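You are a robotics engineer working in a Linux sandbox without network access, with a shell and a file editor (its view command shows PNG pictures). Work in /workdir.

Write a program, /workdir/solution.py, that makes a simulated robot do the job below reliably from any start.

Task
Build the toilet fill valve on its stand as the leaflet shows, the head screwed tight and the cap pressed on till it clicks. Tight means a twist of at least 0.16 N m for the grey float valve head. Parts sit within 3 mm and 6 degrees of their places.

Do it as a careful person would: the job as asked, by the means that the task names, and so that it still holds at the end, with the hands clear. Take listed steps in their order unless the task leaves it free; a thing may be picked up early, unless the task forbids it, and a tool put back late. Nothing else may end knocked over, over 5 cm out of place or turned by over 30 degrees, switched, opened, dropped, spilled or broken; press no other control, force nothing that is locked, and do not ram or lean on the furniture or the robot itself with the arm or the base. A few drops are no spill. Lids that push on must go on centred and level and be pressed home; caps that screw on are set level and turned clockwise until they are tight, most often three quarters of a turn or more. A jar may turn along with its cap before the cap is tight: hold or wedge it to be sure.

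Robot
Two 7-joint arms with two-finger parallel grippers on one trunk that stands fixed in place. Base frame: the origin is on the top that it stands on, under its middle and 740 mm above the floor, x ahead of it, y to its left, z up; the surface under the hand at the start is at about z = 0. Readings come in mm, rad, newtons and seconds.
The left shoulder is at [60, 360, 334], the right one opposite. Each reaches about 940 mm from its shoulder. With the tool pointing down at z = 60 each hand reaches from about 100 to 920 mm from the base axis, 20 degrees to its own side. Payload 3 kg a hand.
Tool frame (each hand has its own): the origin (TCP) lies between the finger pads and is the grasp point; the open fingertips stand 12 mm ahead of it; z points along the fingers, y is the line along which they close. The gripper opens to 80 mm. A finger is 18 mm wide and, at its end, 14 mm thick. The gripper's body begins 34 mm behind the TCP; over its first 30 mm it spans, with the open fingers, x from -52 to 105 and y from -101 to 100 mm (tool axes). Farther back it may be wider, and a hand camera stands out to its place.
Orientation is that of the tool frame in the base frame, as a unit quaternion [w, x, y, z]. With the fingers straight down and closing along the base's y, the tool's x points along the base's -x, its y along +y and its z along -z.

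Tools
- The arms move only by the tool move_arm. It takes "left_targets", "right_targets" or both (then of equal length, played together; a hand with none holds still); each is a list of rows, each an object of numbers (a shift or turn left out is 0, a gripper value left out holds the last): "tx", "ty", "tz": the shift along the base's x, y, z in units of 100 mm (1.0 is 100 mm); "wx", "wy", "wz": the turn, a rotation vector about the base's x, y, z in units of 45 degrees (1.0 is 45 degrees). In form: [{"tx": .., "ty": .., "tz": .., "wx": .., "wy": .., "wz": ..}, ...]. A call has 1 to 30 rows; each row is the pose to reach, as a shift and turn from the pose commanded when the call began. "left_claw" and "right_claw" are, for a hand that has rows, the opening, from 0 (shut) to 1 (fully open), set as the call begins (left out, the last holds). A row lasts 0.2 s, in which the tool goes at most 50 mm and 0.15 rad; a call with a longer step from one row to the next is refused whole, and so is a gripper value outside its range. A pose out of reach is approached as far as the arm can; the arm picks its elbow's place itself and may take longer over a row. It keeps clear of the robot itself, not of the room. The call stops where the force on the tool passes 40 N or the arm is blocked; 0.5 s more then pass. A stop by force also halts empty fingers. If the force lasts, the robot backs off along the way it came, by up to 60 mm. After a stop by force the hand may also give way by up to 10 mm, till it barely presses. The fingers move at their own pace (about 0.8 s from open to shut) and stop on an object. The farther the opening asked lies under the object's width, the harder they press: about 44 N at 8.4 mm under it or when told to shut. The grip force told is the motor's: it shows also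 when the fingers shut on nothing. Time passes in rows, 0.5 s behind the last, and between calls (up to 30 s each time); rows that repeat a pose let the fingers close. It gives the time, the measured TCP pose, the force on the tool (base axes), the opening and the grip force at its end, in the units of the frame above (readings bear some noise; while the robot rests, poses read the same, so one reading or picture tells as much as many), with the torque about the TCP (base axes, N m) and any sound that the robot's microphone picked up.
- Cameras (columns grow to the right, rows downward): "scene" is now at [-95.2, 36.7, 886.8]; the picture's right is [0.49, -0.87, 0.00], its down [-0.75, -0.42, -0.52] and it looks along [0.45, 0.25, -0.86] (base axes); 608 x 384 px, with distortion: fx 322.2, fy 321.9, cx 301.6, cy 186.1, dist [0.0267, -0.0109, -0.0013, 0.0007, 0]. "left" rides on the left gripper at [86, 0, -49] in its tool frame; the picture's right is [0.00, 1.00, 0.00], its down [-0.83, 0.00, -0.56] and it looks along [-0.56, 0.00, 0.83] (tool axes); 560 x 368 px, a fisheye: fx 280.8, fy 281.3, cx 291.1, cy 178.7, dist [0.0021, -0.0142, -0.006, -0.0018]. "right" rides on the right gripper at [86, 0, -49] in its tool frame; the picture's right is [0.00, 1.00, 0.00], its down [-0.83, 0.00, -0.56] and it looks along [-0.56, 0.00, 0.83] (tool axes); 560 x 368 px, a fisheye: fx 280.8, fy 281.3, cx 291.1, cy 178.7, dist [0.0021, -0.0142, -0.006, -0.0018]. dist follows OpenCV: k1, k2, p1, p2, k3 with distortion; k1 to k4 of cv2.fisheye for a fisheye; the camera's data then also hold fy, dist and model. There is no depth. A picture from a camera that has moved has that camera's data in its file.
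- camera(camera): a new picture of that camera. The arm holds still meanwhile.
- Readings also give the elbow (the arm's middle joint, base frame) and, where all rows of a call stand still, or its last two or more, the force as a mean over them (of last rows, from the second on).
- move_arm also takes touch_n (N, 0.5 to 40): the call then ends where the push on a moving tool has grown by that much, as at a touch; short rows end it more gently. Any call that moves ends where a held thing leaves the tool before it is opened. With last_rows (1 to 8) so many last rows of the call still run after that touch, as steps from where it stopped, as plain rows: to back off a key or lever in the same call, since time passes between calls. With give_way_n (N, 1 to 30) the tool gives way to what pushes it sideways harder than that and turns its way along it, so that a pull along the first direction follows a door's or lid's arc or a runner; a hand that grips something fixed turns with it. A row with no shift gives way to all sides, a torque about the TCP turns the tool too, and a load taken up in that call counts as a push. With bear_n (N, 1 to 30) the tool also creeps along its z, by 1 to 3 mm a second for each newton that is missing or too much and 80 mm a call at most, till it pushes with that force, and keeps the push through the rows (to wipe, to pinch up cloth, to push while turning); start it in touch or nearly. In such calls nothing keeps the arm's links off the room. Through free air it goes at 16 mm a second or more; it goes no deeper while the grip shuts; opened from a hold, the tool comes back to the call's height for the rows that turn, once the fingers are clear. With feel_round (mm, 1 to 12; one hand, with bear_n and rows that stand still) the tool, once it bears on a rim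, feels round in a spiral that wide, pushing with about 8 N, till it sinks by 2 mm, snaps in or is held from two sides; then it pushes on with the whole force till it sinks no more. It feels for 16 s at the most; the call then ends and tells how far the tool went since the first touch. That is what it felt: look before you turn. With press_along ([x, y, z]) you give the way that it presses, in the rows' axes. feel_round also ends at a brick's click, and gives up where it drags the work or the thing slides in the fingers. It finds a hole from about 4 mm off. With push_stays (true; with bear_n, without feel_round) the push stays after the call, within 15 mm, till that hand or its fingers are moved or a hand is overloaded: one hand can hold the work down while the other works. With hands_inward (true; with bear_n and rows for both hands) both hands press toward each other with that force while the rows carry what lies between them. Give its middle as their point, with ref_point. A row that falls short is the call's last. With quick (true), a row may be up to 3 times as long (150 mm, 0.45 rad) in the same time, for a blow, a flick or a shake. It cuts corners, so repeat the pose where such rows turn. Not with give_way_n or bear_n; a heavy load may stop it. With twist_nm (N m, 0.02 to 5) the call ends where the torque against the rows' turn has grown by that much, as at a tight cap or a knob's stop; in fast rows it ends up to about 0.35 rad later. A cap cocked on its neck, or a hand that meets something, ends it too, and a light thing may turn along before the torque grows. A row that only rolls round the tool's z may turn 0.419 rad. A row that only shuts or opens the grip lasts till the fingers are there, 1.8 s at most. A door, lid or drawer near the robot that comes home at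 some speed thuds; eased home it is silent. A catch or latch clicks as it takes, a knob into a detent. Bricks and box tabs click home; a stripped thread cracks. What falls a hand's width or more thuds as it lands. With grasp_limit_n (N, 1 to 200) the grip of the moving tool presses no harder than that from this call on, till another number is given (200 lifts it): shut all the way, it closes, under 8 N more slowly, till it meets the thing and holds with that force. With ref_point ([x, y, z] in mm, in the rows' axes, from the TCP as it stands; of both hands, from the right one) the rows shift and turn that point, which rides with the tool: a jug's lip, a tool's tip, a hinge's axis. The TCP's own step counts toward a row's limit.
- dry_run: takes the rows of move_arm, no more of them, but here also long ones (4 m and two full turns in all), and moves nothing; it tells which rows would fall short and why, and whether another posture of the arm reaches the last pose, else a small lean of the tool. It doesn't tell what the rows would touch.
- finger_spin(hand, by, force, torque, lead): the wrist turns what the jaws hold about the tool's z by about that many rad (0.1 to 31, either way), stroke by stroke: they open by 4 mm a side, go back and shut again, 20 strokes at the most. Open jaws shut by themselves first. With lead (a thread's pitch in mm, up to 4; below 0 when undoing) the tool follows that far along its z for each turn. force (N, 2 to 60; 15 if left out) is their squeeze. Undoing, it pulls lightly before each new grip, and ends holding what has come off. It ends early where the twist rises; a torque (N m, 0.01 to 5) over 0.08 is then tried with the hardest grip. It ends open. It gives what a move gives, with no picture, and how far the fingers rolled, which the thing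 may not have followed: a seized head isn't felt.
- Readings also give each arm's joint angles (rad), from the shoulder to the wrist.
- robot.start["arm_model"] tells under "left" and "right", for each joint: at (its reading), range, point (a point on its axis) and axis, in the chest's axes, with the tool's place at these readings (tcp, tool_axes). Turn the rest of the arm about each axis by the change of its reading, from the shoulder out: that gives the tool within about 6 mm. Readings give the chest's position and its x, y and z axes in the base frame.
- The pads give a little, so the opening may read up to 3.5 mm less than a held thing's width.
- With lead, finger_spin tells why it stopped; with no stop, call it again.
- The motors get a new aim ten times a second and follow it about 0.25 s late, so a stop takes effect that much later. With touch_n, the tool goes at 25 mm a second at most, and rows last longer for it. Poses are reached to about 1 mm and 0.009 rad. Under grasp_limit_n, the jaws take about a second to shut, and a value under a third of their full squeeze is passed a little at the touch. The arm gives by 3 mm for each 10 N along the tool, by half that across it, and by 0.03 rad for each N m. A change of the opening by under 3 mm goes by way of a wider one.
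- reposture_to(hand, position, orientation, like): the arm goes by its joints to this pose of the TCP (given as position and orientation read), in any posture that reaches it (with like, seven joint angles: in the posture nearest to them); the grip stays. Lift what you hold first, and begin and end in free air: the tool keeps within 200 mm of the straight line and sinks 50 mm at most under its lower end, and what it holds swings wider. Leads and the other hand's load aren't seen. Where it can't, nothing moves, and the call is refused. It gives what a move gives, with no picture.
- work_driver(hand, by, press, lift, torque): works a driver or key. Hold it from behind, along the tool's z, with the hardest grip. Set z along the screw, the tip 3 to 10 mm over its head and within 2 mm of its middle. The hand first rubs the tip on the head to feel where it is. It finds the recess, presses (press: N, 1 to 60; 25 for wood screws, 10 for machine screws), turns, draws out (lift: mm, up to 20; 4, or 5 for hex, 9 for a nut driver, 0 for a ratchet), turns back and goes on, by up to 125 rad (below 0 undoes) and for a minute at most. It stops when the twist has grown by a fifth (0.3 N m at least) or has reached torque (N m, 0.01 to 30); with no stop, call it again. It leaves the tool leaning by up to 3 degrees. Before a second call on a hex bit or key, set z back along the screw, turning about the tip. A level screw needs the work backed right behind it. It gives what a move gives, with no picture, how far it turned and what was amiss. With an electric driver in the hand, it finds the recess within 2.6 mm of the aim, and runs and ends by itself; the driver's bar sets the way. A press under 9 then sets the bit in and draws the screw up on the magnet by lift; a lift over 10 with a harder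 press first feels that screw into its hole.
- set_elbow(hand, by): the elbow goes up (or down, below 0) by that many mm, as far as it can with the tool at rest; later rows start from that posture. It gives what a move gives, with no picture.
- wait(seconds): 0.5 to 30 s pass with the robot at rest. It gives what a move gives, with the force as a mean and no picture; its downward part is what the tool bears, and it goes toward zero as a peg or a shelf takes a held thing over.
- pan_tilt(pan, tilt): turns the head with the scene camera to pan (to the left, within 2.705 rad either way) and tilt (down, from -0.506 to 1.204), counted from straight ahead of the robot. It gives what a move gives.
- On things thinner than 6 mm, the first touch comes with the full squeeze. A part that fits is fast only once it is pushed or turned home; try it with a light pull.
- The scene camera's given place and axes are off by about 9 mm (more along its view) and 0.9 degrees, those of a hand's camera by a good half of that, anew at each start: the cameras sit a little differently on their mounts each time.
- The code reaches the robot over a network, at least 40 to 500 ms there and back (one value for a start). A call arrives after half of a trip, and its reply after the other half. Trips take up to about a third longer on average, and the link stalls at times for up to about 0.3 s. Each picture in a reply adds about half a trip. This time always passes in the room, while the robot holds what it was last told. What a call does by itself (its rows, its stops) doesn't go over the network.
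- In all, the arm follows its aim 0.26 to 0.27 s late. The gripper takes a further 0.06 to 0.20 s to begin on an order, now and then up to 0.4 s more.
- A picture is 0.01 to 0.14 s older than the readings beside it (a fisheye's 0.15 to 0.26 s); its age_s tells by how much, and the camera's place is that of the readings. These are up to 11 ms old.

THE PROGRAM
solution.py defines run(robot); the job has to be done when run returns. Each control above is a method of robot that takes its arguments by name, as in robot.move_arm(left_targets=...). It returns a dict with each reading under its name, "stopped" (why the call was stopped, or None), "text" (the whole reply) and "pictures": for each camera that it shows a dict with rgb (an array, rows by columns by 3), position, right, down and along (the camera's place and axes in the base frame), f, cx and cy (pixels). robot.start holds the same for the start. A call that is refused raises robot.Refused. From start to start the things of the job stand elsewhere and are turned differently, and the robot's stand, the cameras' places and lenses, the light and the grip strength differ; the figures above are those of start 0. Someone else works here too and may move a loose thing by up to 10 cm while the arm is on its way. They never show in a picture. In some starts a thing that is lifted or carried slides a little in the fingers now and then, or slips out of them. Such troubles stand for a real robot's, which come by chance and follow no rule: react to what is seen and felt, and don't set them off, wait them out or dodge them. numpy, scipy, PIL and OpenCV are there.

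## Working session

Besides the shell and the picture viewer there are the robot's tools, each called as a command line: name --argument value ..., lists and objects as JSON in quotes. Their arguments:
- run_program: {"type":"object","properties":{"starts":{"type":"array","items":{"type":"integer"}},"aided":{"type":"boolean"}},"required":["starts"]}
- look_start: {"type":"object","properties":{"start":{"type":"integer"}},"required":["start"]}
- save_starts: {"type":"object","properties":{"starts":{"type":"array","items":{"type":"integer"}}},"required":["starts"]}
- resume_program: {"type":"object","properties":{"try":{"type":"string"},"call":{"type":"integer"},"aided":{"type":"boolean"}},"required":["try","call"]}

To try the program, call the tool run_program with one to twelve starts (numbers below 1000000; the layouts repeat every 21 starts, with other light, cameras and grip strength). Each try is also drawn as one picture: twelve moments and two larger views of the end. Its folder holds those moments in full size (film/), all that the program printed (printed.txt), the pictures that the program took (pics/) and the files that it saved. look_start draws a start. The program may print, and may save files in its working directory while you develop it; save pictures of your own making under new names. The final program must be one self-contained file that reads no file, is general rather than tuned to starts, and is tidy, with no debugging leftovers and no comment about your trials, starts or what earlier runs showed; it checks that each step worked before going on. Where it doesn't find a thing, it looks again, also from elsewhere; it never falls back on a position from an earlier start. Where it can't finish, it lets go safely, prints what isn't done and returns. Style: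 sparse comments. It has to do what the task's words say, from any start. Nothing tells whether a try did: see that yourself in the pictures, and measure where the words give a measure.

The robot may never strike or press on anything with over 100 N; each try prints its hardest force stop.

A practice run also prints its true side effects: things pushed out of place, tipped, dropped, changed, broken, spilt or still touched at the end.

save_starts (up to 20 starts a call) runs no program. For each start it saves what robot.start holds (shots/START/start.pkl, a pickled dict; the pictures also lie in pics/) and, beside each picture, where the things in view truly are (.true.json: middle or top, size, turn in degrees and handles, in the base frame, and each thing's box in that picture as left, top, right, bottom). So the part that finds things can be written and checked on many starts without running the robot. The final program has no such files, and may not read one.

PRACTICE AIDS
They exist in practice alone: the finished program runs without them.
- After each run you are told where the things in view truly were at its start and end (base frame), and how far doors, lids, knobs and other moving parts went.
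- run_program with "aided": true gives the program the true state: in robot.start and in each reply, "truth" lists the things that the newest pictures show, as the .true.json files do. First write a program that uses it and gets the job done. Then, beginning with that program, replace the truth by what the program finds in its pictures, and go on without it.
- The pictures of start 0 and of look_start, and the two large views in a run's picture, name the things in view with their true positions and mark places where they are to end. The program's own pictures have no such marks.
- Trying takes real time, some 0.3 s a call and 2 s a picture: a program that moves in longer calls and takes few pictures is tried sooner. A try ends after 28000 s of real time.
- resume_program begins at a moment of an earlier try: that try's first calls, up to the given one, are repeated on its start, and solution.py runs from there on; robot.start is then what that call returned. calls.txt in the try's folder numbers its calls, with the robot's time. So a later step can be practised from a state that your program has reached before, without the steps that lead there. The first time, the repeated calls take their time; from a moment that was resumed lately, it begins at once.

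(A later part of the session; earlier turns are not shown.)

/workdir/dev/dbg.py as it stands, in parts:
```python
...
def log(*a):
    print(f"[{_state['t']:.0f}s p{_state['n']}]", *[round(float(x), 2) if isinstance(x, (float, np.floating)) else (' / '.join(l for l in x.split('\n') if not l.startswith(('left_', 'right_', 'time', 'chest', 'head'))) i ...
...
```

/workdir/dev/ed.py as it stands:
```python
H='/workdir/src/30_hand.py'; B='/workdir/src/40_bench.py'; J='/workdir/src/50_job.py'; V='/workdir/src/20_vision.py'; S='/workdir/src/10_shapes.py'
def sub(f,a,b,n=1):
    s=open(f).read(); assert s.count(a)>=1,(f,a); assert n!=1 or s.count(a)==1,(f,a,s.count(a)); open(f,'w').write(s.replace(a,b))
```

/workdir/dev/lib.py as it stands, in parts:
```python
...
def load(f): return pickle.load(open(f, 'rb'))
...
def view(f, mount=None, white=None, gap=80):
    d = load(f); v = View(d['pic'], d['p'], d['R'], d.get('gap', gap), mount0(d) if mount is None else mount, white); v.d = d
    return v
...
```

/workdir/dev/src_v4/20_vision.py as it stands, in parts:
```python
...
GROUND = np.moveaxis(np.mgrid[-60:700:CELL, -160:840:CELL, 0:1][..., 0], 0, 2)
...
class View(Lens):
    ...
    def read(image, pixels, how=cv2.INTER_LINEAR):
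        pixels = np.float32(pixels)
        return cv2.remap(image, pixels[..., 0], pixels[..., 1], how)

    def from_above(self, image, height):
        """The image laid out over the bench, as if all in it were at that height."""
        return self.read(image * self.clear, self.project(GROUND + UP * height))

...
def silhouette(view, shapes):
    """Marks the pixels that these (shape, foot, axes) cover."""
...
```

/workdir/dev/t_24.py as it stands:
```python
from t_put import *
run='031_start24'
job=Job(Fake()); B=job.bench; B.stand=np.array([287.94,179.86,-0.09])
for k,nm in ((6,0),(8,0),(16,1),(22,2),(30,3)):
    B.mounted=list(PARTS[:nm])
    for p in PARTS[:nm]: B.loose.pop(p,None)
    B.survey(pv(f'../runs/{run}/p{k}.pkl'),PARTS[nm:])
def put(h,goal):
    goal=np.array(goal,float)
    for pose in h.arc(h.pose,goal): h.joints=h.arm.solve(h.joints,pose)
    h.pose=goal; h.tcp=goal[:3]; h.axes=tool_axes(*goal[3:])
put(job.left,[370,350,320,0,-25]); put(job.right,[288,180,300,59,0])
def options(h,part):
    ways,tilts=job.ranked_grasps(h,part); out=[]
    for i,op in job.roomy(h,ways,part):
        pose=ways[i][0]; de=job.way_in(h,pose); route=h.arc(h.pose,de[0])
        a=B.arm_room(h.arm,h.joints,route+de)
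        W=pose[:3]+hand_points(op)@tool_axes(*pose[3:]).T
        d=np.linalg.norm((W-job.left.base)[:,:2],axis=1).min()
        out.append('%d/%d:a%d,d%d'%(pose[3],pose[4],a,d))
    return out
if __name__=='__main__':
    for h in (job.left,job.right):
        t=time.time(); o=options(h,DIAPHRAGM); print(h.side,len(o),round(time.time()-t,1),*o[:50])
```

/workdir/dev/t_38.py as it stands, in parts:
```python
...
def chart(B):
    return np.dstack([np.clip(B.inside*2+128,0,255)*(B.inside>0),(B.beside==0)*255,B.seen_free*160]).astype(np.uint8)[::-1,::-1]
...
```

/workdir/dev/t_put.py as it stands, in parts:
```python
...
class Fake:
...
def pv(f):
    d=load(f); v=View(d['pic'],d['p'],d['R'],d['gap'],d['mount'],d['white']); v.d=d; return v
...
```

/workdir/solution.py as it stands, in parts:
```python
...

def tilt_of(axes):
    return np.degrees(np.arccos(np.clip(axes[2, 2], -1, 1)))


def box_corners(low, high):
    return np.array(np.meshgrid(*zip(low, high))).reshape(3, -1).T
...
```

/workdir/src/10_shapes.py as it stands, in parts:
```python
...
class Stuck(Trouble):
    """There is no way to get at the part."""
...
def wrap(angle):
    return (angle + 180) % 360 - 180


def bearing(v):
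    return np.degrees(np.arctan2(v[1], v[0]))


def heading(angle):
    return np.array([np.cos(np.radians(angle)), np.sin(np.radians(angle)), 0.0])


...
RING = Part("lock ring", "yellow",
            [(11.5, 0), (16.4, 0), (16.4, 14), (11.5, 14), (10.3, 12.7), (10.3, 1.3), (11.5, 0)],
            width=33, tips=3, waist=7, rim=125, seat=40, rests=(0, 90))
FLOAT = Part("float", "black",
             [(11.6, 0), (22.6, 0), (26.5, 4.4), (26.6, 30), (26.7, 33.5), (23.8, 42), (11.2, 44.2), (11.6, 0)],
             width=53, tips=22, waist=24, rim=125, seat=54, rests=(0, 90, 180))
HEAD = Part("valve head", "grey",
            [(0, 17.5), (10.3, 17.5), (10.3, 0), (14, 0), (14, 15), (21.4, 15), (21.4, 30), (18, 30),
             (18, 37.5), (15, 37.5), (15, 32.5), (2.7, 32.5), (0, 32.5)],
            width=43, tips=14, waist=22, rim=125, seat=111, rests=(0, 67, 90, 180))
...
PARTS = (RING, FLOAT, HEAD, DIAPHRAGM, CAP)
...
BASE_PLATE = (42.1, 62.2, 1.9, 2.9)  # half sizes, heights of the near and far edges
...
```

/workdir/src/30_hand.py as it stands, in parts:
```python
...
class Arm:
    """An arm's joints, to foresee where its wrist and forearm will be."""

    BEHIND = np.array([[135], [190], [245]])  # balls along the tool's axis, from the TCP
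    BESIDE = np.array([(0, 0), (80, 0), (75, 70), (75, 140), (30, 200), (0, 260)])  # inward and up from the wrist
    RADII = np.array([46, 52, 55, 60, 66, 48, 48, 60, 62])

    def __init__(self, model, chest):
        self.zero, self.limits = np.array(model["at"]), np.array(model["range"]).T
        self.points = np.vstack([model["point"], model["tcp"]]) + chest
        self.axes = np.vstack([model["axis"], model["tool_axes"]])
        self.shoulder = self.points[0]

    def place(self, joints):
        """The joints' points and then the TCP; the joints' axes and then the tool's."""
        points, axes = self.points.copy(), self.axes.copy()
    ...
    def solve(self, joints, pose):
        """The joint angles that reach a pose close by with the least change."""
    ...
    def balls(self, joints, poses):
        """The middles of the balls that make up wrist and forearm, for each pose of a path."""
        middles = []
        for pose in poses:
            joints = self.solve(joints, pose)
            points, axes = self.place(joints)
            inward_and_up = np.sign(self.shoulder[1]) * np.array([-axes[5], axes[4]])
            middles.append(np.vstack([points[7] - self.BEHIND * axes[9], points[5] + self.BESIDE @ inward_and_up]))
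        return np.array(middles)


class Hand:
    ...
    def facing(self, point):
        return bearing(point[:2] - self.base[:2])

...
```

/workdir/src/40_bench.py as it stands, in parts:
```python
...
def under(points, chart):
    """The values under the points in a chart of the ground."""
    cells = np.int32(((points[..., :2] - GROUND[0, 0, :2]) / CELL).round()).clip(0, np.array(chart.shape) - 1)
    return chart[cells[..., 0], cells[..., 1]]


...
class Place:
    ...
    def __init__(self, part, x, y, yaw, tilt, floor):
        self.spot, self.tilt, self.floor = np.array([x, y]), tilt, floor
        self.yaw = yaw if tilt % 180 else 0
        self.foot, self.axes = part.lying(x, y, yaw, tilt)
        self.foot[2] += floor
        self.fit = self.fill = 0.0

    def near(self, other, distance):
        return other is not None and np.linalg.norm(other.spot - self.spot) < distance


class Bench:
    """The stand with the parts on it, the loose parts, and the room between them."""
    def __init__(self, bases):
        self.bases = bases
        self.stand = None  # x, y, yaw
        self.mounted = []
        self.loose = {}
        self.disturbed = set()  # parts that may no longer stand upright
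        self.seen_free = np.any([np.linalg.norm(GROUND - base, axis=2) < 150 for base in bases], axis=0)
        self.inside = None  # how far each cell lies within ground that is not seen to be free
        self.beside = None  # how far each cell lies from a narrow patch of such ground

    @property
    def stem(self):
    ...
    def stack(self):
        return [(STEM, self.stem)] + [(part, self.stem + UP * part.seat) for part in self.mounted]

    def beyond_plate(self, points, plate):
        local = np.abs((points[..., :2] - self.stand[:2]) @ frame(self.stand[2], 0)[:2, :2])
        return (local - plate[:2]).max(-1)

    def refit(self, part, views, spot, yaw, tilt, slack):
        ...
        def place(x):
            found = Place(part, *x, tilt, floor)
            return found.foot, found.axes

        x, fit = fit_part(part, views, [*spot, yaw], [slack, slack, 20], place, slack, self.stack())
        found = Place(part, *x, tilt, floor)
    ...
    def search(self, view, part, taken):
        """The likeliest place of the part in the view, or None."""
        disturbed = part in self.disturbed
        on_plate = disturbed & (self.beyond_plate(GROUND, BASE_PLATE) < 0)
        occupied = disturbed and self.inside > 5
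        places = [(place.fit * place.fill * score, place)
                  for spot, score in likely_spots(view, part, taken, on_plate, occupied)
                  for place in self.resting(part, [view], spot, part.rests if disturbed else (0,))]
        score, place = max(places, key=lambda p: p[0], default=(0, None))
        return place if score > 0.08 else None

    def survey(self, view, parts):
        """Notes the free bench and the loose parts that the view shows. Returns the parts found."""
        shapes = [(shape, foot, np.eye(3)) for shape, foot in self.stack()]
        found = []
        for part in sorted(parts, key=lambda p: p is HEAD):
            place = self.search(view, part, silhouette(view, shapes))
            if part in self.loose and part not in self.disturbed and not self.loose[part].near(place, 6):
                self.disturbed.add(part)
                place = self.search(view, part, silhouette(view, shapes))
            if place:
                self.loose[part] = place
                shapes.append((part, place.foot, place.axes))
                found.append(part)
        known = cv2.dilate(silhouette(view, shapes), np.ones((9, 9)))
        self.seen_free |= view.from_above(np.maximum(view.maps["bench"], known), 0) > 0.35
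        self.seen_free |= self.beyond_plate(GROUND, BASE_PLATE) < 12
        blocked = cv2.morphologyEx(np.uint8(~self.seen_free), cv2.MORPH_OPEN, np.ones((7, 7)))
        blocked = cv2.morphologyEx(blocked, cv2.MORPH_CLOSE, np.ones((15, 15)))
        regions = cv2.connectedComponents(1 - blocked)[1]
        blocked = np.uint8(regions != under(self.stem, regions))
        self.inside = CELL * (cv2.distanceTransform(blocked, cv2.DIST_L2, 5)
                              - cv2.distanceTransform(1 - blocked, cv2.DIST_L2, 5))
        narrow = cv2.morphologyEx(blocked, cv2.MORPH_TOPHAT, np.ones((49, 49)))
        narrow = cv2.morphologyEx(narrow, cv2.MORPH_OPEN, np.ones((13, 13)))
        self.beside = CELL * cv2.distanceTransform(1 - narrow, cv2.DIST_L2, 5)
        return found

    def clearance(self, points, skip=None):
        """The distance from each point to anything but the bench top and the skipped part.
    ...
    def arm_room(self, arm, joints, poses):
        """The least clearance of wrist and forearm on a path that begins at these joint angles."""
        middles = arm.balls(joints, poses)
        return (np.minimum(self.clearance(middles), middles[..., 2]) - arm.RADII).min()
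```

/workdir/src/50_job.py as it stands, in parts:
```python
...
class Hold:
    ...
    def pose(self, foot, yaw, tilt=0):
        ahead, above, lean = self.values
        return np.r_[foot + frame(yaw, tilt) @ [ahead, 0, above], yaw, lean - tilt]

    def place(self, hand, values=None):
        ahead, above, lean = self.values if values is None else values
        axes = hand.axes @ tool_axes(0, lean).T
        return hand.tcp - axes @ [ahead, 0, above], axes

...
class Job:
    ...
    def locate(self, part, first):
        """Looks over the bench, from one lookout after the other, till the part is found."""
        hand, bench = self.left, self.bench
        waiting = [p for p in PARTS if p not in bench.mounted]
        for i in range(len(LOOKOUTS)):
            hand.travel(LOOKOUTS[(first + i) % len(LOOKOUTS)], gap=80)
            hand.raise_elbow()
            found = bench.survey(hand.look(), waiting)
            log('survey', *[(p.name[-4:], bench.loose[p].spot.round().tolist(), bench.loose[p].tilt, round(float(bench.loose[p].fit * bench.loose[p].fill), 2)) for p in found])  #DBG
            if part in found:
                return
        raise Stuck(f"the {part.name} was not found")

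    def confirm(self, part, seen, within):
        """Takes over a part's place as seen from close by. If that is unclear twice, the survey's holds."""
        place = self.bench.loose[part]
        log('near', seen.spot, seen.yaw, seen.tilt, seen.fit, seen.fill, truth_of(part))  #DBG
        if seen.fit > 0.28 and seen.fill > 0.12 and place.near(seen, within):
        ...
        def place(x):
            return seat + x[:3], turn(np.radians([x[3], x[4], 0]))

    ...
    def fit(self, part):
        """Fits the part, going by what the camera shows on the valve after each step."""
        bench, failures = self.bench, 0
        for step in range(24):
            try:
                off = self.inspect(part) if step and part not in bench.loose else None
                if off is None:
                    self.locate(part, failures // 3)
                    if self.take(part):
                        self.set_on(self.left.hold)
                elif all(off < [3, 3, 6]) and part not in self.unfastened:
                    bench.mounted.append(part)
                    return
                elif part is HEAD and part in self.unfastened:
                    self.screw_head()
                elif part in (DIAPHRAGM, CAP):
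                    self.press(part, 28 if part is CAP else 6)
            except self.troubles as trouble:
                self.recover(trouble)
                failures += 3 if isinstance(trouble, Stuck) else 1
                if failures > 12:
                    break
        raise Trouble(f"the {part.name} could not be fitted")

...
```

View /workdir/pics/m.png

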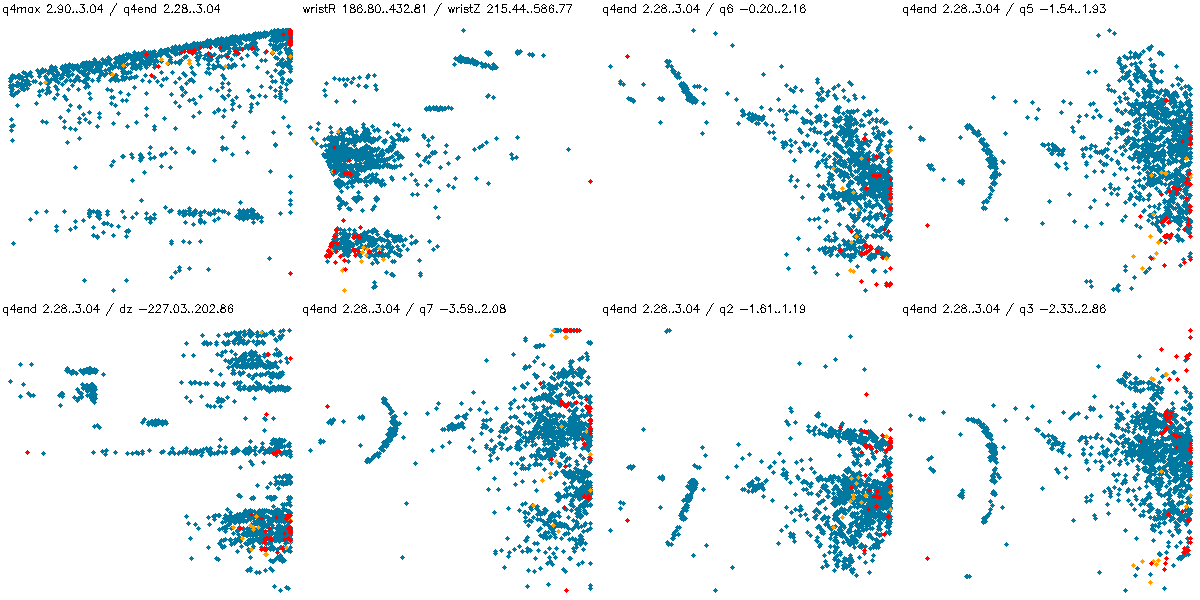

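```bash
cd /workdir/dev && cat > t_ik7.py <<'EOF'
from t_38 import *
job=Job(Fake()); arm=job.left.arm; h=job.left
rec=pickle.load(open('/tmp/ik5.pkl','rb'))
np.set_printoptions(precision=2)
def balls(q):
    P,A=arm.place(q); return np.vstack([P[7]-arm.BEHIND*A[9],P[5]+arm.BESIDE@np.array([-A[5],A[4]])])
n=0
for err,run,t,lo,hi,q0,q,q1,tcp in rec:
    lim=min((lo-arm.limits[0]).min(),(arm.limits[1]-hi).min())
    n+=lim<0.02
    if err<50: continue
    P,A=arm.place(q1); ax=A[7:].T
    yaw=bearing(ax[:,1])-90; pose=np.r_[P[7],yaw,np.degrees(np.arctan2(ax[:,2]@heading(yaw),-ax[2,2]))]
    e=[]; x=q
    for k in range(12):
        x=arm.solve(x+[-0.2,0,0.3,0,0.2,0,0],pose); e.append(np.linalg.norm(balls(x)-balls(q1),axis=1)[4])
    print('%3d lim %.2f z%3d best %d at %d'%(err,lim,tcp[2],min(e),np.argmin(e)),end=' | ')
print(n,len(rec))
EOF
python3 t_ik7.py | fold -w 200
```

```text
 91 lim 0.00 z185 best 0 at 8 | 169 lim 0.00 z184 best 171 at 0 |  96 lim 0.00 z184 best 0 at 10 | 142 lim 0.07 z 60 best 111 at 11 | 148 lim 0.00 z 78 best 35 at 11 | 157 lim 0.00 z 78 best 57 at 11 
| 157 lim 0.00 z 78 best 50 at 11 | 158 lim 0.00 z 79 best 44 at 11 | 151 lim 0.03 z 63 best 153 at 0 | 154 lim 0.06 z 81 best 0 at 11 | 144 lim 0.00 z 80 best 145 at 10 | 131 lim 0.00 z 78 best 22 at
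 11 | 158 lim 0.00 z 79 best 46 at 11 | 156 lim 0.00 z 78 best 55 at 11 | 143 lim 0.04 z 78 best 0 at 11 | 152 lim 0.02 z 64 best 152 at 0 |  93 lim 0.00 z184 best 1 at 9 | 109 lim 0.00 z185 best 76 a
t 11 | 160 lim 0.00 z 78 best 66 at 11 | 154 lim 0.04 z 63 best 155 at 0 | 134 lim 0.00 z 78 best 102 at 9 | 135 lim 0.00 z 79 best 95 at 8 | 111 lim 0.00 z 58 best 30 at 11 | 151 lim 0.00 z 78 best 3
6 at 11 | 129 lim 0.00 z 79 best 5 at 11 | 150 lim 0.00 z 78 best 151 at 11 |  96 lim 0.00 z222 best 0 at 7 | 147 lim 0.00 z 78 best 40 at 11 | 115 lim 0.02 z185 best 1 at 7 |  58 lim 0.00 z 57 best 4
7 at 3 | 161 lim 0.00 z 78 best 161 at 0 | 114 lim 0.01 z 85 best 116 at 0 |  77 lim 0.00 z 64 best 87 at 0 | 126 lim 0.00 z 53 best 127 at 0 | 143 lim 0.00 z 77 best 106 at 6 | 147 lim 0.07 z 61 best
 151 at 0 | 150 lim 0.00 z 78 best 99 at 2 |  89 lim 0.00 z184 best 87 at 0 |  51 lim 0.00 z 58 best 0 at 4 | 151 lim 0.00 z 79 best 147 at 11 |  99 lim 0.00 z 60 best 15 at 11 | 123 lim 0.00 z 71 bes
t 114 at 11 | 156 lim 0.00 z 77 best 163 at 0 | 149 lim 0.03 z 77 best 110 at 11 | 104 lim 0.00 z182 best 100 at 11 |  82 lim 0.00 z 80 best 80 at 8 | 104 lim 0.00 z 80 best 99 at 6 |  61 lim 0.00 z 5
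8 best 46 at 2 | 499 2430
```

```bash
cd /workdir/dev && cat > t_ik8.py <<'EOF'
from t_38 import *
job=Job(Fake()); arm=job.left.arm; h=job.left
rec=pickle.load(open('/tmp/ik5.pkl','rb'))
np.set_printoptions(precision=2)
def balls(q):
    P,A=arm.place(q); return np.vstack([P[7]-arm.BEHIND*A[9],P[5]+arm.BESIDE@np.array([-A[5],A[4]])])
for err,run,t,lo,hi,q0,q,q1,tcp in rec:
    if err<50 or tcp[2]>100: continue
    P,A=arm.place(q1); ax=A[7:].T
    yaw=bearing(ax[:,1])-90; pose=np.r_[P[7],yaw,np.degrees(np.arctan2(ax[:,2]@heading(yaw),-ax[2,2]))]
    x=np.r_[np.radians(h.facing(pose))-1.9,-0.7,1.8,2.9,1.3,0.5,q[6]-1]
    for k in range(4): x=arm.solve(x,pose)
    b=balls(q1)[4]
    print('%3d>%3d p%3d s%4d z%3d'%(err,np.linalg.norm(balls(x)-balls(q1),axis=1)[4],pose[4],wrap(yaw-h.facing(pose)),b[2]),end=' | ')
EOF
python3 t_ik8.py | fold -w 162
```

```text
142> 47 p 32 s-126 z285 | 148> 10 p 12 s  76 z255 | 157>  1 p 12 s  76 z256 | 157>  1 p 11 s  76 z257 | 158>  2 p 11 s  76 z258 | 151>  3 p  0 s   0 z269 | 154>18
2 p 11 s -76 z307 | 144>  4 p 12 s-106 z304 | 131> 40 p 11 s  76 z256 | 158>  2 p 11 s  76 z258 | 156>  1 p 11 s  76 z256 | 143> 24 p 11 s -76 z304 | 152>  5 p  0
 s   0 z270 | 160>  3 p 11 s  76 z257 | 154>  3 p  0 s   0 z270 | 134>151 p 12 s  15 z282 | 135>153 p 11 s  15 z282 | 111>  2 p 32 s  79 z171 | 151>  5 p 11 s  76
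 z256 | 129> 33 p 11 s  76 z258 | 150>345 p-16 s -14 z270 | 147>  8 p 11 s  76 z257 |  58>447 p-32 s  39 z256 | 161>143 p-16 s -42 z260 | 114>121 p 11 s-165 z312 
|  77>  1 p  0 s   0 z271 | 126>210 p-31 s -38 z203 | 143>150 p 12 s  15 z280 | 147>  4 p  0 s  30 z267 | 150>  1 p 12 s  15 z281 |  51>309 p-23 s -13 z261 | 151>
 66 p 12 s-106 z302 |  99>  8 p 33 s  79 z176 | 123>448 p-32 s -39 z221 | 156>  5 p 12 s  14 z280 | 149>  1 p 11 s  15 z280 |  82>  4 p 11 s  15 z284 | 104>467 p 
11 s  15 z283 |  61>449 p-31 s  39 z256 | 
```

```bash
cd /workdir/dev && cat > t_scores.py <<'EOF'
import glob,re,pickle,collections,numpy as np,sys
key={'ring':'lock ring','loat':'black float','head':'valve head','ragm':'diaphragm',' cap':'top cap'}
T=collections.defaultdict(list); F=[]; N=collections.defaultdict(list); NF=[]
for d in sorted(glob.glob('../runs/0[23][0-9]_start*')):
    if int(d.split('/')[-1][:3])<27: continue
    try: L=open(d+'/log.txt').read().split('\n')
    except: continue
    ex=False
    for l in L:
        m=re.match(r'\[\d+s p(\d+)\] survey (.*)',l)
        if m:
            t=pickle.load(open(f'{d}/p{m.group(1)}.pkl','rb'))['truth']; t=t.get('things') if isinstance(t,dict) else t
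            for it in re.findall(r"\(.*?\)",m.group(2)):
                n,xy,tilt,s=eval(it); x=[x for x in t if key[n] in x['name']]
                ok=x and np.linalg.norm(np.array(x[0]['centre'][:2])-xy)<20
                (T[n].append(s) if ok else F.append((d[8:],m.group(1),n,xy,s,x[0]['centre'] if x else None)))
        m=re.match(r'\[\d+s p(\d+)\] near \[(.*?)\] \S+ \S+ (\S+) (\S+) (.*)',l)
        if m:
            xy=np.array(m.group(2).split(),float); t=eval(m.group(5)); ok=t and np.linalg.norm(np.array(t[0][0][:2])-xy)<8
            if ok: N[ex].append((float(m.group(3)),float(m.group(4))))
            else: NF.append((d[8:],ex,float(m.group(3)),float(m.group(4))))
        ex='examine' in l
for n in T: print(n,len(T[n]),np.sort(T[n])[:14])
for f in F: print(f)
for ex in N: print('near true, examine',ex,len(N[ex]),sorted(N[ex],key=lambda a:a[0]*a[1])[:12],sorted(N[ex])[:8])
print([f[1:] for f in NF if f[2]>0.1])
EOF
python3 t_scores.py | cut -c1-420
```

```text
ring 110 [0.36 0.4  0.41 0.42 0.42 0.43 0.43 0.44 0.46 0.46 0.47 0.48 0.5  0.5 ]
loat 208 [0.26 0.32 0.32 0.33 0.35 0.35 0.36 0.36 0.37 0.37 0.37 0.38 0.38 0.38]
ragm 444 [0.7  0.75 0.76 0.76 0.77 0.77 0.77 0.77 0.77 0.77 0.77 0.77 0.77 0.77]
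 cap 550 [0.52 0.57 0.57 0.59 0.6  0.6  0.6  0.61 0.62 0.62 0.63 0.63 0.63 0.64]
head 314 [0.13 0.16 0.18 0.19 0.24 0.25 0.25 0.25 0.26 0.26 0.27 0.27 0.27 0.27]
('030_start0', '71', ' cap', [338.0, 487.0], 0.59, None)
('030_start16', '42', 'head', [239.0, -99.0], 0.21, [325.0, 339.0, 22.0])
('030_start16', '43', 'head', [239.0, -98.0], 0.16, [325.0, 339.0, 22.0])
('030_start16', '49', 'head', [239.0, -98.0], 0.18, [330.0, 337.0, 19.0])
('033_start39', '39', 'head', [458.0, 182.0], 0.2, [228.0, 588.0, 21.0])
('033_start39', '42', 'head', [459.0, 183.0], 0.19, [228.0, 588.0, 21.0])
('033_start39', '45', 'head', [470.0, 192.0], 0.21, [228.0, 588.0, 21.0])
('033_start40', '31', 'ragm', [222.0, 332.0], 0.8, None)
('033_start40', '31', ' cap', [341.0, 501.0], 0.76, None)
('033_start40', '31', 'head', [122.0, 31.0], 0.53, None)
near true, examine False 408 [(0.13, 0.0), (0.16, 0.0), (0.46, 0.08), (0.18, 0.27), (0.36, 0.22), (0.21, 0.43), (0.4, 0.26), (0.34, 0.36), (0.28, 0.46), (0.35, 0.37), (0.42, 0.33), (0.37, 0.38)] [(0.13, 0.0), (0.16, 0.0), (0.18, 0.27), (0.21, 0.43), (0.22, 0.79), (0.28, 0.46), (0.28, 0.51), (0.29, 0.81)]
near true, examine True 215 [(0.24, 0.46), (0.37, 0.33), (0.26, 0.47), (0.41, 0.32), (0.32, 0.45), (0.38, 0.5), (0.34, 0.56), (0.31, 0.62), (0.32, 0.64), (0.44, 0.5), (0.36, 0.63), (0.32, 0.72)] [(0.24, 0.46), (0.26, 0.47), (0.31, 0.62), (0.32, 0.45), (0.32, 0.64), (0.32, 0.72), (0.32, 0.79), (0.32, 0.82)]
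[(False, 0.15, 0.0), (True, 0.59, 1.0), (False, 0.57, 1.0), (True, 0.2, 0.18), (True, 0.37, 0.5), (False, 0.24, 0.45), (True, 0.15, 0.17), (True, 0.19, 0.26), (True, 0.14, 0.07), (True, 0.41, 0.91), (False, 0.39, 0.62)]
```

```bash
cd /workdir && grep "survey\|plan\|Trouble\|put down\|grip" runs/033_start40/log.txt | grep -v "\] 80$" | sed -n '8,60p' | sed "s/('ragm.*('head/('head/" | tr -s ' ' | cut -c1-110
```

```text
[148s p18] plan left [380.21 384.71 26. 4.43 0. ] 59
Trouble: the valve head is no longer where it was seen.
[167s p20] survey ('head', [406.0, 457.0], 0, 0.36)
[197s p22] plan left [405.17 457.36 26. 15.76 0. ] 59
[208s p23] grip 43.0 [ 0.3 -0.1 0.4] [-0.78 0.1 -0.8 ] 0
Trouble: the valve head slipped out of the fingers.
[244s p27] survey ('head', [387.0, 545.0], 180, 0.48)
[272s p29] plan left [386.83 544.63 15.5 29.47 0. ] 58.8
[282s p30] grip 43.1 [-0.1 0.6 0.9] [ 0.39 -1.37 0.3 ] None
[319s p30] plan left [ 119.26 24.95 15.8 -200. -0.03] 58.8
[325s p30] put down [1.44 1.65 1.4 ] False
[339s p31] survey ('head', [122.0, 31.0], 180, 0.53)
[371s p33] plan left [ 121.45 29.5 16.97 -154.45 33. ] 58.8
[382s p34] grip 42.9 [ 0.3 -0.3 -0.4] [ 0.39 -0.36 -0.77] -180
[397s p34] plan left [328.65 333.82 21.88 85. -55. ] 58.8
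[404s p34] put down [0.95 1.18 1.02] False
[413s p35] survey ('head', [329.0, 339.0], 90, 0.26)
[447s p37] plan left [329.13 339.13 36.8 -5.45 -8. ] 53.5
[456s p38] grip 37.9 [-0.4 0.2 -0.4] [-0.65 0.17 1.3 ] None
[463s p38] plan left [328.21 336.43 38.1 -5. -7.7 ] 53.57
[470s p38] put down [ 0.29 1.67 -0.1 ] True
[477s p39] survey ('head', [325.0, 338.0], 90, 0.36)
[510s p41] plan left [325.94 338.21 36.8 -4.92 -8. ] 53.5
[520s p42] grip 37.7 [0.9 0.1 0.8] [1.15 0.23 1.2 ] None
[533s p42] plan left [203.49 50.63 38. -95. -8.03] 53.5
[540s p42] put down [-0.39 -0.03 -0.7 ] True
[548s p43] survey ('head', [197.0, 53.0], 180, 0.39)
[584s p45] plan left [200.33 55.01 36.8 -92.58 0. ] 53.5
[594s p46] grip 37.4 [-0.3 -0.3 0.7] [-0.28 -0.8 0.3 ] None
[606s p46] plan left [ 359.45 412.72 37.1 -170. 0.31] 53.55
[613s p46] put down [-0.25 -0.62 1.5 ] False
[625s p47] survey ('head', [363.0, 413.0], 90, 0.46)
[658s p49] plan left [361.69 415.19 21.4 -80.46 12. ] 58.8
[668s p50] grip 42.6 [ 1.1 0.2 -0.6] [0.32 0.47 0.2 ] -90
Trouble: the valve head slipped out of the fingers.
[708s p53] survey ('head', [383.0, 368.0], 67, 0.66)
[735s p55] plan left [382.51 367.74 36.8 13.18 0. ] 53.5
[744s p56] grip 34.7 [-0.5 1. -0.1] [ 0.53 -0.66 0.3 ] None
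[754s p56] plan left [363.9 332.98 37.1 -65. -0.14] 53.6
[761s p56] put down [ 0.4 -0.58 0. ] True
[769s p57] survey ('head', [360.0, 332.0], 67, 0.59)
[804s p59] plan left [356.84 330. 22.43 25.09 0. ] 58.8
[814s p60] grip 42.9 [ 0.1 0.4 -0.4] [ 0.83 1.23 -1.33] -67
[824s p60] plan left [328.78 335.31 22.68 85. -55. ] 58.8
[832s p60] put down [-0.18 1.09 -0.08] True
[842s p61] survey ('head', [330.0, 342.0], 0, 0.39)
[877s p63] plan left [328.53 342.29 27.14 -3.75 -8. ] 59
[888s p64] grip 43.1 [-0.7 -0.1 -0.1] [-0.85 -0.19 -0.24] 0
[1082s p71] survey ('ragm', [222.0, 333.0], 0, 0.84) (' cap', [341.0, 501.0], 0, 0.72)
[1086s p71] plan left [222.49 332.57 22.45 -9.54 -32. ] 27
[1096s p72] grip 11.0 [ 0.8 0.4 -0.6] [ 1.45 0.32 -0.05] 0
[1130s p77] survey (' cap', [341.0, 501.0], 0, 0.81)
[1134s p77] plan left [341. 500.56 19. 26.58 0. ] 59
```

```bash
cd /workdir/dev && python3 - <<'EOF'
from ed import *
sub(H,'''    RADII = np.array([46, 52, 55, 60, 66, 48, 48, 60, 62])
''','''    RADII = np.array([46, 52, 55, 60, 66, 48, 48, 60, 62])
    SWING = np.array([0, 0, 0, 40, 70, 40, 0, 0, 0])  # the elbow gives way where the last joint runs out
''')
sub(H,'''        """The middles of the balls that make up wrist and forearm, for each pose of a path."""
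        middles = []
''','''        """Middles and radii of the balls that make up wrist and forearm, for each pose of a path."""
        middles, radii = [], []
''')
sub(H,'''        return np.array(middles)
''','''            radii.append(self.RADII + self.SWING * (joints[6] in self.limits[:, 6]))
        return np.array(middles), np.array(radii)
''')
sub(B,'''        middles = arm.balls(joints, poses)
        return (np.minimum(self.clearance(middles), middles[..., 2]) - arm.RADII).min()''','''        middles, radii = arm.balls(joints, poses)
        return (np.minimum(self.clearance(middles), middles[..., 2]) - radii).min()''')
sub(B,'''        self.fit = self.fill = 0.0

''','''        self.fit = self.fill = 0.0

    @property
    def score(self):
        return self.fit * self.fill

''')
sub(B,'''        self.beside = None  # how far each cell lies from a narrow patch of such ground
''','''        self.beside = None  # how far each cell lies from a narrow patch of such ground
        self.bulky = None   # whether each cell lies in or next to a patch of it that is too wide for a part
''')
sub(B,"occupied = disturbed and self.inside > 5","occupied = disturbed and self.bulky & (self.inside > 5)")
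sub(B,"(place.fit * place.fill * score, place)","(place.score * score, place)")
sub(B,'''                self.loose[part] = place
                shapes.append((part, place.foot, place.axes))
                found.append(part)
''','''                self.loose[part] = place
                found.append(part)
                if part not in self.disturbed or not under(place.spot, self.bulky):
                    shapes.append((part, place.foot, place.axes))
''')
s=open(B).read()
a=s.index("        blocked = cv2.morphologyEx(np.uint8(~self.seen_free)"); b=s.index("        return found\n\n    def clearance")
body=s[a:b]
s=s[:a]+"        self.chart()\n        return found\n\n    def chart(self):\n"+body+"        self.bulky = cv2.dilate(self.inside, np.ones((49, 49))) > 35\n"+s[b+len("        return found\n"):]
open(B,'w').write(s)
sub(J,'''        """Looks over the bench, from one lookout after the other, till the part is found."""
        hand, bench = self.left, self.bench
''','''        """Looks over the bench, from one lookout after the other, till the part is seen clearly."""
        hand, bench, places = self.left, self.bench, []
''')
sub(J,'''            if part in found:
                return
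        raise Stuck(f"the {part.name} was not found")
''','''            if part in found:
                places.append(bench.loose[part])
                if places[-1].score > 0.25:
                    break
        if not places:
            raise Stuck(f"the {part.name} was not found")
        bench.loose[part] = max(places, key=lambda place: place.score)
''')
sub(J,"for step in range(24):","for step in range(40):")
sub(J,"failures += 3 if isinstance(trouble, Stuck) else 1","failures += {Slipped: 0, Stuck: 3}.get(type(trouble), 1)")
EOF
sed -n 95,135p ../src/40_bench.py; cat t_chain.py | head -50
```

```text
        """The part's best fit near the spot for each of these tilts."""
        places = []
        for tilt in tilts:
            yaws = range(0, 360, 30) if tilt % 180 else (0,)
            best = max((self.refit(part, views, spot, yaw, tilt, 7) for yaw in yaws), key=lambda place: place.fit)
            places.append(self.refit(part, views, best.spot, best.yaw, tilt, 3))
        return places

    def search(self, view, part, taken):
        """The likeliest place of the part in the view, or None."""
        disturbed = part in self.disturbed
        on_plate = disturbed & (self.beyond_plate(GROUND, BASE_PLATE) < 0)
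        occupied = disturbed and self.bulky & (self.inside > 5)
        places = [(place.score * score, place)
                  for spot, score in likely_spots(view, part, taken, on_plate, occupied)
                  for place in self.resting(part, [view], spot, part.rests if disturbed else (0,))]
        score, place = max(places, key=lambda p: p[0], default=(0, None))
        return place if score > 0.08 else None

    def survey(self, view, parts):
        """Notes the free bench and the loose parts that the view shows. Returns the parts found."""
        shapes = [(shape, foot, np.eye(3)) for shape, foot in self.stack()]
        found = []
        for part in sorted(parts, key=lambda p: p is HEAD):
            place = self.search(view, part, silhouette(view, shapes))
            if part in self.loose and part not in self.disturbed and not self.loose[part].near(place, 6):
                self.disturbed.add(part)
                place = self.search(view, part, silhouette(view, shapes))
            if place:
                self.loose[part] = place
                found.append(part)
                if part not in self.disturbed or not under(place.spot, self.bulky):
                    shapes.append((part, place.foot, place.axes))
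        known = cv2.dilate(silhouette(view, shapes), np.ones((9, 9)))
        self.seen_free |= view.from_above(np.maximum(view.maps["bench"], known), 0) > 0.35
        self.seen_free |= self.beyond_plate(GROUND, BASE_PLATE) < 12
        self.chart()
        return found

    def chart(self):
        blocked = cv2.morphologyEx(np.uint8(~self.seen_free), cv2.MORPH_OPEN, np.ones((7, 7)))
from t_put import *
import itertools
def teleport(h):
    def follow(poses,gap=None,**k):
        for p in poses: h.joints=h.arm.solve(h.joints,p)
        h.pose=poses[-1]; h.tcp=h.pose[:3]; h.axes=tool_axes(*h.pose[3:])
    def up():
        for _ in range(60):
            P,A=h.arm.place(h.joints); Jm=np.c_[np.cross(A[:7],P[7]-P[:7])/1000,A[:7]].T; nv=np.linalg.svd(Jm)[2][-1]
            c=[h.arm.solve(h.joints+s*nv,h.pose) for s in(0.05,-0.05)]; c=[q for q in c if np.linalg.norm(h.arm.place(q)[0][7]-h.tcp)<1]+[h.joints]
            h.joints=max(c,key=lambda q:h.arm.place(q)[0][3,2])
    h.raise_elbow=up
    h.follow=follow; h.feel=lambda pose,*a:follow([pose]); h.release=lambda:setattr(h,'hold',None)
rng=np.random.default_rng(int(sys.argv[1]))
for run in sys.argv[2:]:
  for n,part in enumerate(PARTS):
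    job=job_for(run,n); B=job.bench; h=job.left; teleport(h); q0=h.joints
    for tilt in part.rests[1:]:
      for rep in range(2):
        while True:
            spot=np.array([rng.uniform(200,420),rng.uniform(80,520),0])
            B.loose.pop(part,None)
            if B.clearance(spot[None])[0]>part.radius+5: break
        B.loose[part]=Place(part,*spot[:2],rng.uniform(0,360),tilt,0); h.failed_aims=[]; h.hold=None; t0=time.time(); out=[]
        for step in range(6):
            h.joints=q0; h.pose=np.array([370,350,250,0,0.]); h.tcp=h.pose[:3]
            place=B.loose[part]; ways,tilts=job.ranked_grasps(h,part); c=job.approach(h,ways,part)
            if c is None: out.append('NOPICK'); break
            h.follow([ways[c][0]]); h.hold=Hold(part,place,h.pose,tilts[c]); del B.loose[part]; out.append('%s%d'%('r' if h.hold.rough else 'p',h.pose[4])); h.withdraw(job.safe_height)
            if h.hold.ready: out.append('OK'); break
            try: job.put_down(h)
            except Trouble:
                out.append('NOPUT'); hold=h.hold; print(h.pose,h.joints,hold.tilt)
                ws=[hold.setting_down(s,h.wrist_yaw(s,h.facing(s)+sw)) for s in B.free_spots(h.base) for sw in sorted(range(-180,180,30),key=abs)]
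                for k,(i,op) in zip(range(4),job.roomy(h,[(p,hold.width) for p,_ in ws],None)):
                    de=job.way_in(h,ws[i][0]); ro=h.arc(h.pose,de[0])
                    print('   ',ws[i][0],'route room %.0f arm %.0f / %.0f'%(B.room(ro,hand_points(op)),B.arm_room(h.arm,h.joints,ro),B.arm_room(h.arm,h.joints,ro+de)))
                break
            p=B.loose[part]; out.append('->(%d,%d)t%d'%(*p.spot,p.tilt))
        print(run[9:],part.name[-5:],tilt,spot[:2].round(),*out,'%.0fs'%(time.time()-t0),flush=True)
```

```bash
cd /workdir/dev && python3 - <<'EOF'
from ed import *
s=open(B).read()
a=s.index("    def survey(self"); b=s.index("    def chart(self)")
s=s[:a]+'''    def survey(self, view, parts):
        """Notes the free bench and the loose parts that the view shows. Returns the places found, by part."""
        shapes = [(shape, foot, np.eye(3)) for shape, foot in self.stack()]
        trusted, found = list(shapes), {}
        for part in sorted(parts, key=lambda p: p is HEAD):
            place = self.search(view, part, silhouette(view, shapes))
            if part in self.loose and part not in self.disturbed and not self.loose[part].near(place, 6):
                self.disturbed.add(part)
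                place = self.search(view, part, silhouette(view, shapes))
            if place:
                found[part] = place
                shapes.append((part, place.foot, place.axes))
                if place.clear or part not in self.loose:
                    self.loose[part] = place
                if part not in self.disturbed or not under(place.spot, self.bulky):
                    trusted.append(shapes[-1])
        known = cv2.dilate(silhouette(view, trusted), np.ones((9, 9)))
        self.seen_free |= view.from_above(np.maximum(view.maps["bench"], known), 0) > 0.35
        self.seen_free |= self.beyond_plate(GROUND, BASE_PLATE) < 12
        self.chart()
        return found

'''+s[b:]
open(B,'w').write(s)
sub(B,'''        return self.fit * self.fill

''','''        return self.fit * self.fill

    @property
    def clear(self):
        return self.score > 0.25

''')
sub(J,'''                places.append(bench.loose[part])
                if places[-1].score > 0.25:
''','''                places.append(found[part])
                if found[part].clear:
''')
sub(J,"bench.loose[p].spot.round().tolist(), bench.loose[p].tilt, round(float(bench.loose[p].fit * bench.loose[p].fill), 2))","found[p].spot.round().tolist(), found[p].tilt, round(float(found[p].score), 2))")
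EOF
cat > t_39.py <<'EOF'
from t_38 import *
run='033_start39'
job=Job(Fake()); B=job.bench; B.stand=np.array([288,180,0.])
for k,n in ((6,0),(8,0)):
    B.survey(pv(f'../runs/{run}/p{k}.pkl'),PARTS[n:])
B.mounted=[RING,FLOAT]; B.loose.pop(RING);B.loose.pop(FLOAT);B.loose.pop(HEAD);B.disturbed.add(HEAD)
for k in (39,42,45,48):
    f=B.survey(pv(f'../runs/{run}/p{k}.pkl'),PARTS[2:]); print(k,[(p.name,f[p].spot.round(),round(f[p].score,2)) for p in f])
cv2.imwrite('/workdir/pics/m.png',np.hstack([chart(B),np.uint8(np.dstack([B.bulky*120+(B.inside>5)*120]*3))[::-1,::-1]]))
EOF
python3 t_39.py; python3 t_24.py; (timeout 500 python3 t_chain.py 1 029_start0 > /tmp/c1.txt &  timeout 500 python3 t_chain.py 2 033_start38 > /tmp/c2.txt; wait; cat /tmp/c1.txt /tmp/c2.txt | cut -c1-150)
```

```text
39 [('diaphragm', array([270., 416.]), np.float64(0.88)), ('top cap', array([220., 516.]), np.float64(0.85)), ('valve head', array([458., 182.]), np.float64(0.2))]
42 [('diaphragm', array([270., 416.]), np.float64(0.86)), ('top cap', array([221., 516.]), np.float64(0.82)), ('valve head', array([459., 183.]), np.float64(0.2))]
45 [('diaphragm', array([270., 416.]), np.float64(0.85)), ('top cap', array([221., 515.]), np.float64(0.82))]
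48 [('diaphragm', array([269., 416.]), np.float64(0.86)), ('top cap', array([218., 516.]), np.float64(0.76)), ('valve head', array([228., 588.]), np.float64(0.38))]
left 4 4.7 -91/-40:a18,d92 -196/33:a5,d108 -236/33:a9,d109 -231/33:a3,d111
right 16 11.9 111/24:a10,d99 166/24:a28,d99 171/24:a27,d99 176/24:a26,d100 126/24:a30,d100 121/24:a24,d99 161/24:a28,d99 106/24:a6,d99 101/24:a3,d99 96/24:a4,d95 181/24:a27,d93 126/33:a5,d110 121/33:a11,d109 161/33:a3,d108 166/33:a8,d108 171/33:a12,d107
0  ring 90 [313. 498.] p33 ->(266,533)t0 p-8 OK 4s
[399.5 222.  185.  -27.6  12. ] [-0.8  0.1  1.3  2.4  2.9 -0.5 -2.9] -23.0
0  ring 90 [409. 217.] p12 NOPUT 28s
0 float 90 [382. 260.] p12 ->(266,533)t0 p-8 OK 3s
0 float 90 [206. 412.] r-40 ->(266,533)t90 p-53 ->(239,510)t0 p-16 OK 6s
0 float 180 [273. 427.] p33 ->(328,336)t-90 p-40 ->(293,555)t0 p0 OK 10s
0 float 180 [258. 410.] p33 ->(328,336)t-90 p-40 ->(328,336)t0 p-8 OK 24s
0  head 67 [307. 512.] p-24 ->(266,533)t0 p-8 OK 4s
0  head 67 [359. 318.] p12 ->(293,555)t0 p0 OK 4s
0  head 90 [235. 507.] r-16 ->(266,533)t90 p12 ->(239,510)t0 p-16 OK 7s
0  head 90 [371. 350.] r0 ->(363,333)t90 p24 ->(325,406)t0 p-8 OK 8s
0  head 180 [209. 313.] p33 ->(325,406)t-90 p-53 ->(363,333)t0 p0 OK 11s
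0  head 180 [388. 341.] r0 ->(363,333)t180 p33 ->(266,533)t-90 p12 ->(360,412)t0 p0 OK 13s
0 hragm 122 [385. 304.] r0 ->(293,555)t122 p-47 ->(266,533)t0 p-8 OK 8s
0 hragm 122 [366. 145.] r33 ->(266,533)t122 p-53 ->(328,336)t0 p-8 OK 7s
0 hragm 180 [350. 426.] p33 ->(266,533)t-90 p-40 ->(291,400)t0 p-16 OK 9s
0 hragm 180 [377. 164.] r0 ->(363,333)t180 p33 ->(293,555)t-90 p12 ->(239,510)t0 p-16 OK 19s
0 p cap 90 [388. 459.] r0 ->(336,488)t90 p24 ->(336,488)t0 p0 OK 6s
0 p cap 90 [202. 364.] r-47 ->(325,406)t90 p-47 ->(325,406)t0 p-8 OK 6s
0 p cap 180 [384. 204.] r-16 ->(336,488)t180 p33 ->(325,406)t-90 p-47 ->(304,474)t0 p-8 OK 16s
0 p cap 180 [341. 434.] p33 ->(360,412)t-90 p12 ->(360,412)t0 p0 OK 12s
38  ring 90 [379. 120.] r0 ->(320,578)t90 p24 ->(203,51)t0 p0 OK 6s
38  ring 90 [360. 163.] p-32 ->(188,83)t0 p0 OK 7s
38 float 90 [350. 454.] r0 ->(320,578)t90 p33 ->(320,578)t0 p0 OK 6s
38 float 90 [331. 459.] r-8 ->(398,330)t90 p12 ->(203,51)t0 p0 OK 6s
38 float 180 [396. 350.] r0 ->(320,578)t180 p-47 ->(203,51)t90 p-40 ->(188,83)t0 p0 OK 16s
38 float 180 [208. 389.] p33 ->(174,523)t-90 r-24 ->(320,578)t-90 p12 ->(118,25)t0 p-8 OK 23s
38  head 67 [398. 447.] p12 ->(394,418)t0 p0 OK 4s
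38  head 67 [414. 341.] r0 ->(368,503)t67 p12 ->(360,412)t0 p0 OK 6s
38  head 90 [204. 447.] r-24 ->(368,503)t90 p-32 ->(368,503)t0 p0 OK 6s
38  head 90 [406. 410.] p12 ->(320,578)t0 p0 OK 4s
38  head 180 [412. 180.] r0 ->(368,503)t180 p33 ->(360,412)t-90 p24 ->(118,25)t0 p-8 OK 14s
38  head 180 [373.  86.] p33 ->(325,406)t-90 p-40 ->(398,330)t0 p0 OK 11s
38 hragm 122 [202. 444.] NOPICK 0s
38 hragm 122 [213. 512.] r-24 ->(368,503)t122 p33 ->(368,503)t0 p0 OK 6s
38 hragm 180 [315.  83.] p33 ->(368,503)t-90 p33 ->(360,412)t0 p0 OK 8s
38 hragm 180 [246. 274.] r-24 ->(368,503)t180 p33 ->(360,412)t-90 p-47 ->(394,418)t0 p0 OK 14s
38 p cap 90 [400. 503.] p12 ->(368,503)t0 p0 OK 5s
38 p cap 90 [370. 108.] r0 ->(336,488)t90 p-47 ->(336,488)t0 p0 OK 8s
38 p cap 180 [399. 461.] p33 ->(336,488)t-90 p33 ->(304,474)t0 p-8 OK 11s
38 p cap 180 [212. 510.] p33 ->(360,412)t-90 p-40 ->(293,555)t0 p0 OK 14s
```

View /workdir/pics/m.png

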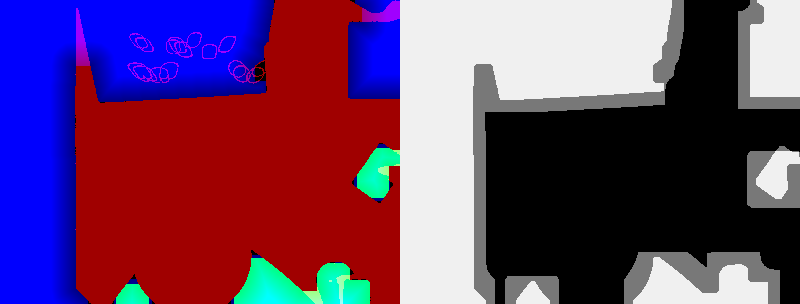

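```bash
cd /workdir && cat > dev/final.py <<'EOF'
import glob,re,ast,collections
src=''.join(open(f).read() for f in sorted(glob.glob('/workdir/src/*.py')))
src=''.join(l for l in src.splitlines(True) if '#DBG' not in l)
assert not re.search(r'\blog\(\'|truth|pickle|open\(',src)
tree=ast.parse(src)
defs=[n.name for n in ast.walk(tree) if isinstance(n,(ast.FunctionDef,ast.ClassDef))]
defs+=[t.id for n in ast.walk(tree) if isinstance(n,ast.Assign) for t in n.targets if isinstance(t,ast.Name)]
defs+=[t.attr for n in ast.walk(tree) if isinstance(n,ast.Attribute) and isinstance(n.ctx,ast.Store) for t in [n]]
used=collections.Counter([n.id for n in ast.walk(tree) if isinstance(n,ast.Name) and isinstance(n.ctx,ast.Load)]+[n.attr for n in ast.walk(tree) if isinstance(n,ast.Attribute) and isinstance(n.ctx,ast.Load)])
print('unused:',sorted({d for d in defs if not used[d]}))
for f in ast.walk(tree):
    if isinstance(f,ast.FunctionDef):
        loads={n.id for n in ast.walk(f) if isinstance(n,ast.Name) and isinstance(n.ctx,ast.Load)}
        st={n.id for n in ast.walk(f) if isinstance(n,ast.Name) and isinstance(n.ctx,ast.Store)}|{a.arg for a in f.args.args}
        u=st-loads-{'_','self'}
        if u: print('unused in',f.name,u)
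print(len(src.splitlines()),'lines; longest',max(map(len,src.splitlines())))
open('/workdir/solution.py','w').write(src)
EOF
python3 dev/final.py && python3 -c "import solution"
```

```text
unused: ['tilt_of']
1406 lines; longest 119
```

```bash
cd /workdir && python3 - <<'EOF'
import sys; sys.path.insert(0,'dev')
from ed import *
sub(S,'''def tilt_of(axes):
    return np.degrees(np.arccos(np.clip(axes[2, 2], -1, 1)))


''','')
EOF
grep -n tilt_of dev/dbg.py dev/x_spoil.py; python3 dev/final.py && python3 -c "import solution" && cp solution.py dev/final_v1.py
```

```text
unused: []
1402 lines; longest 119
```

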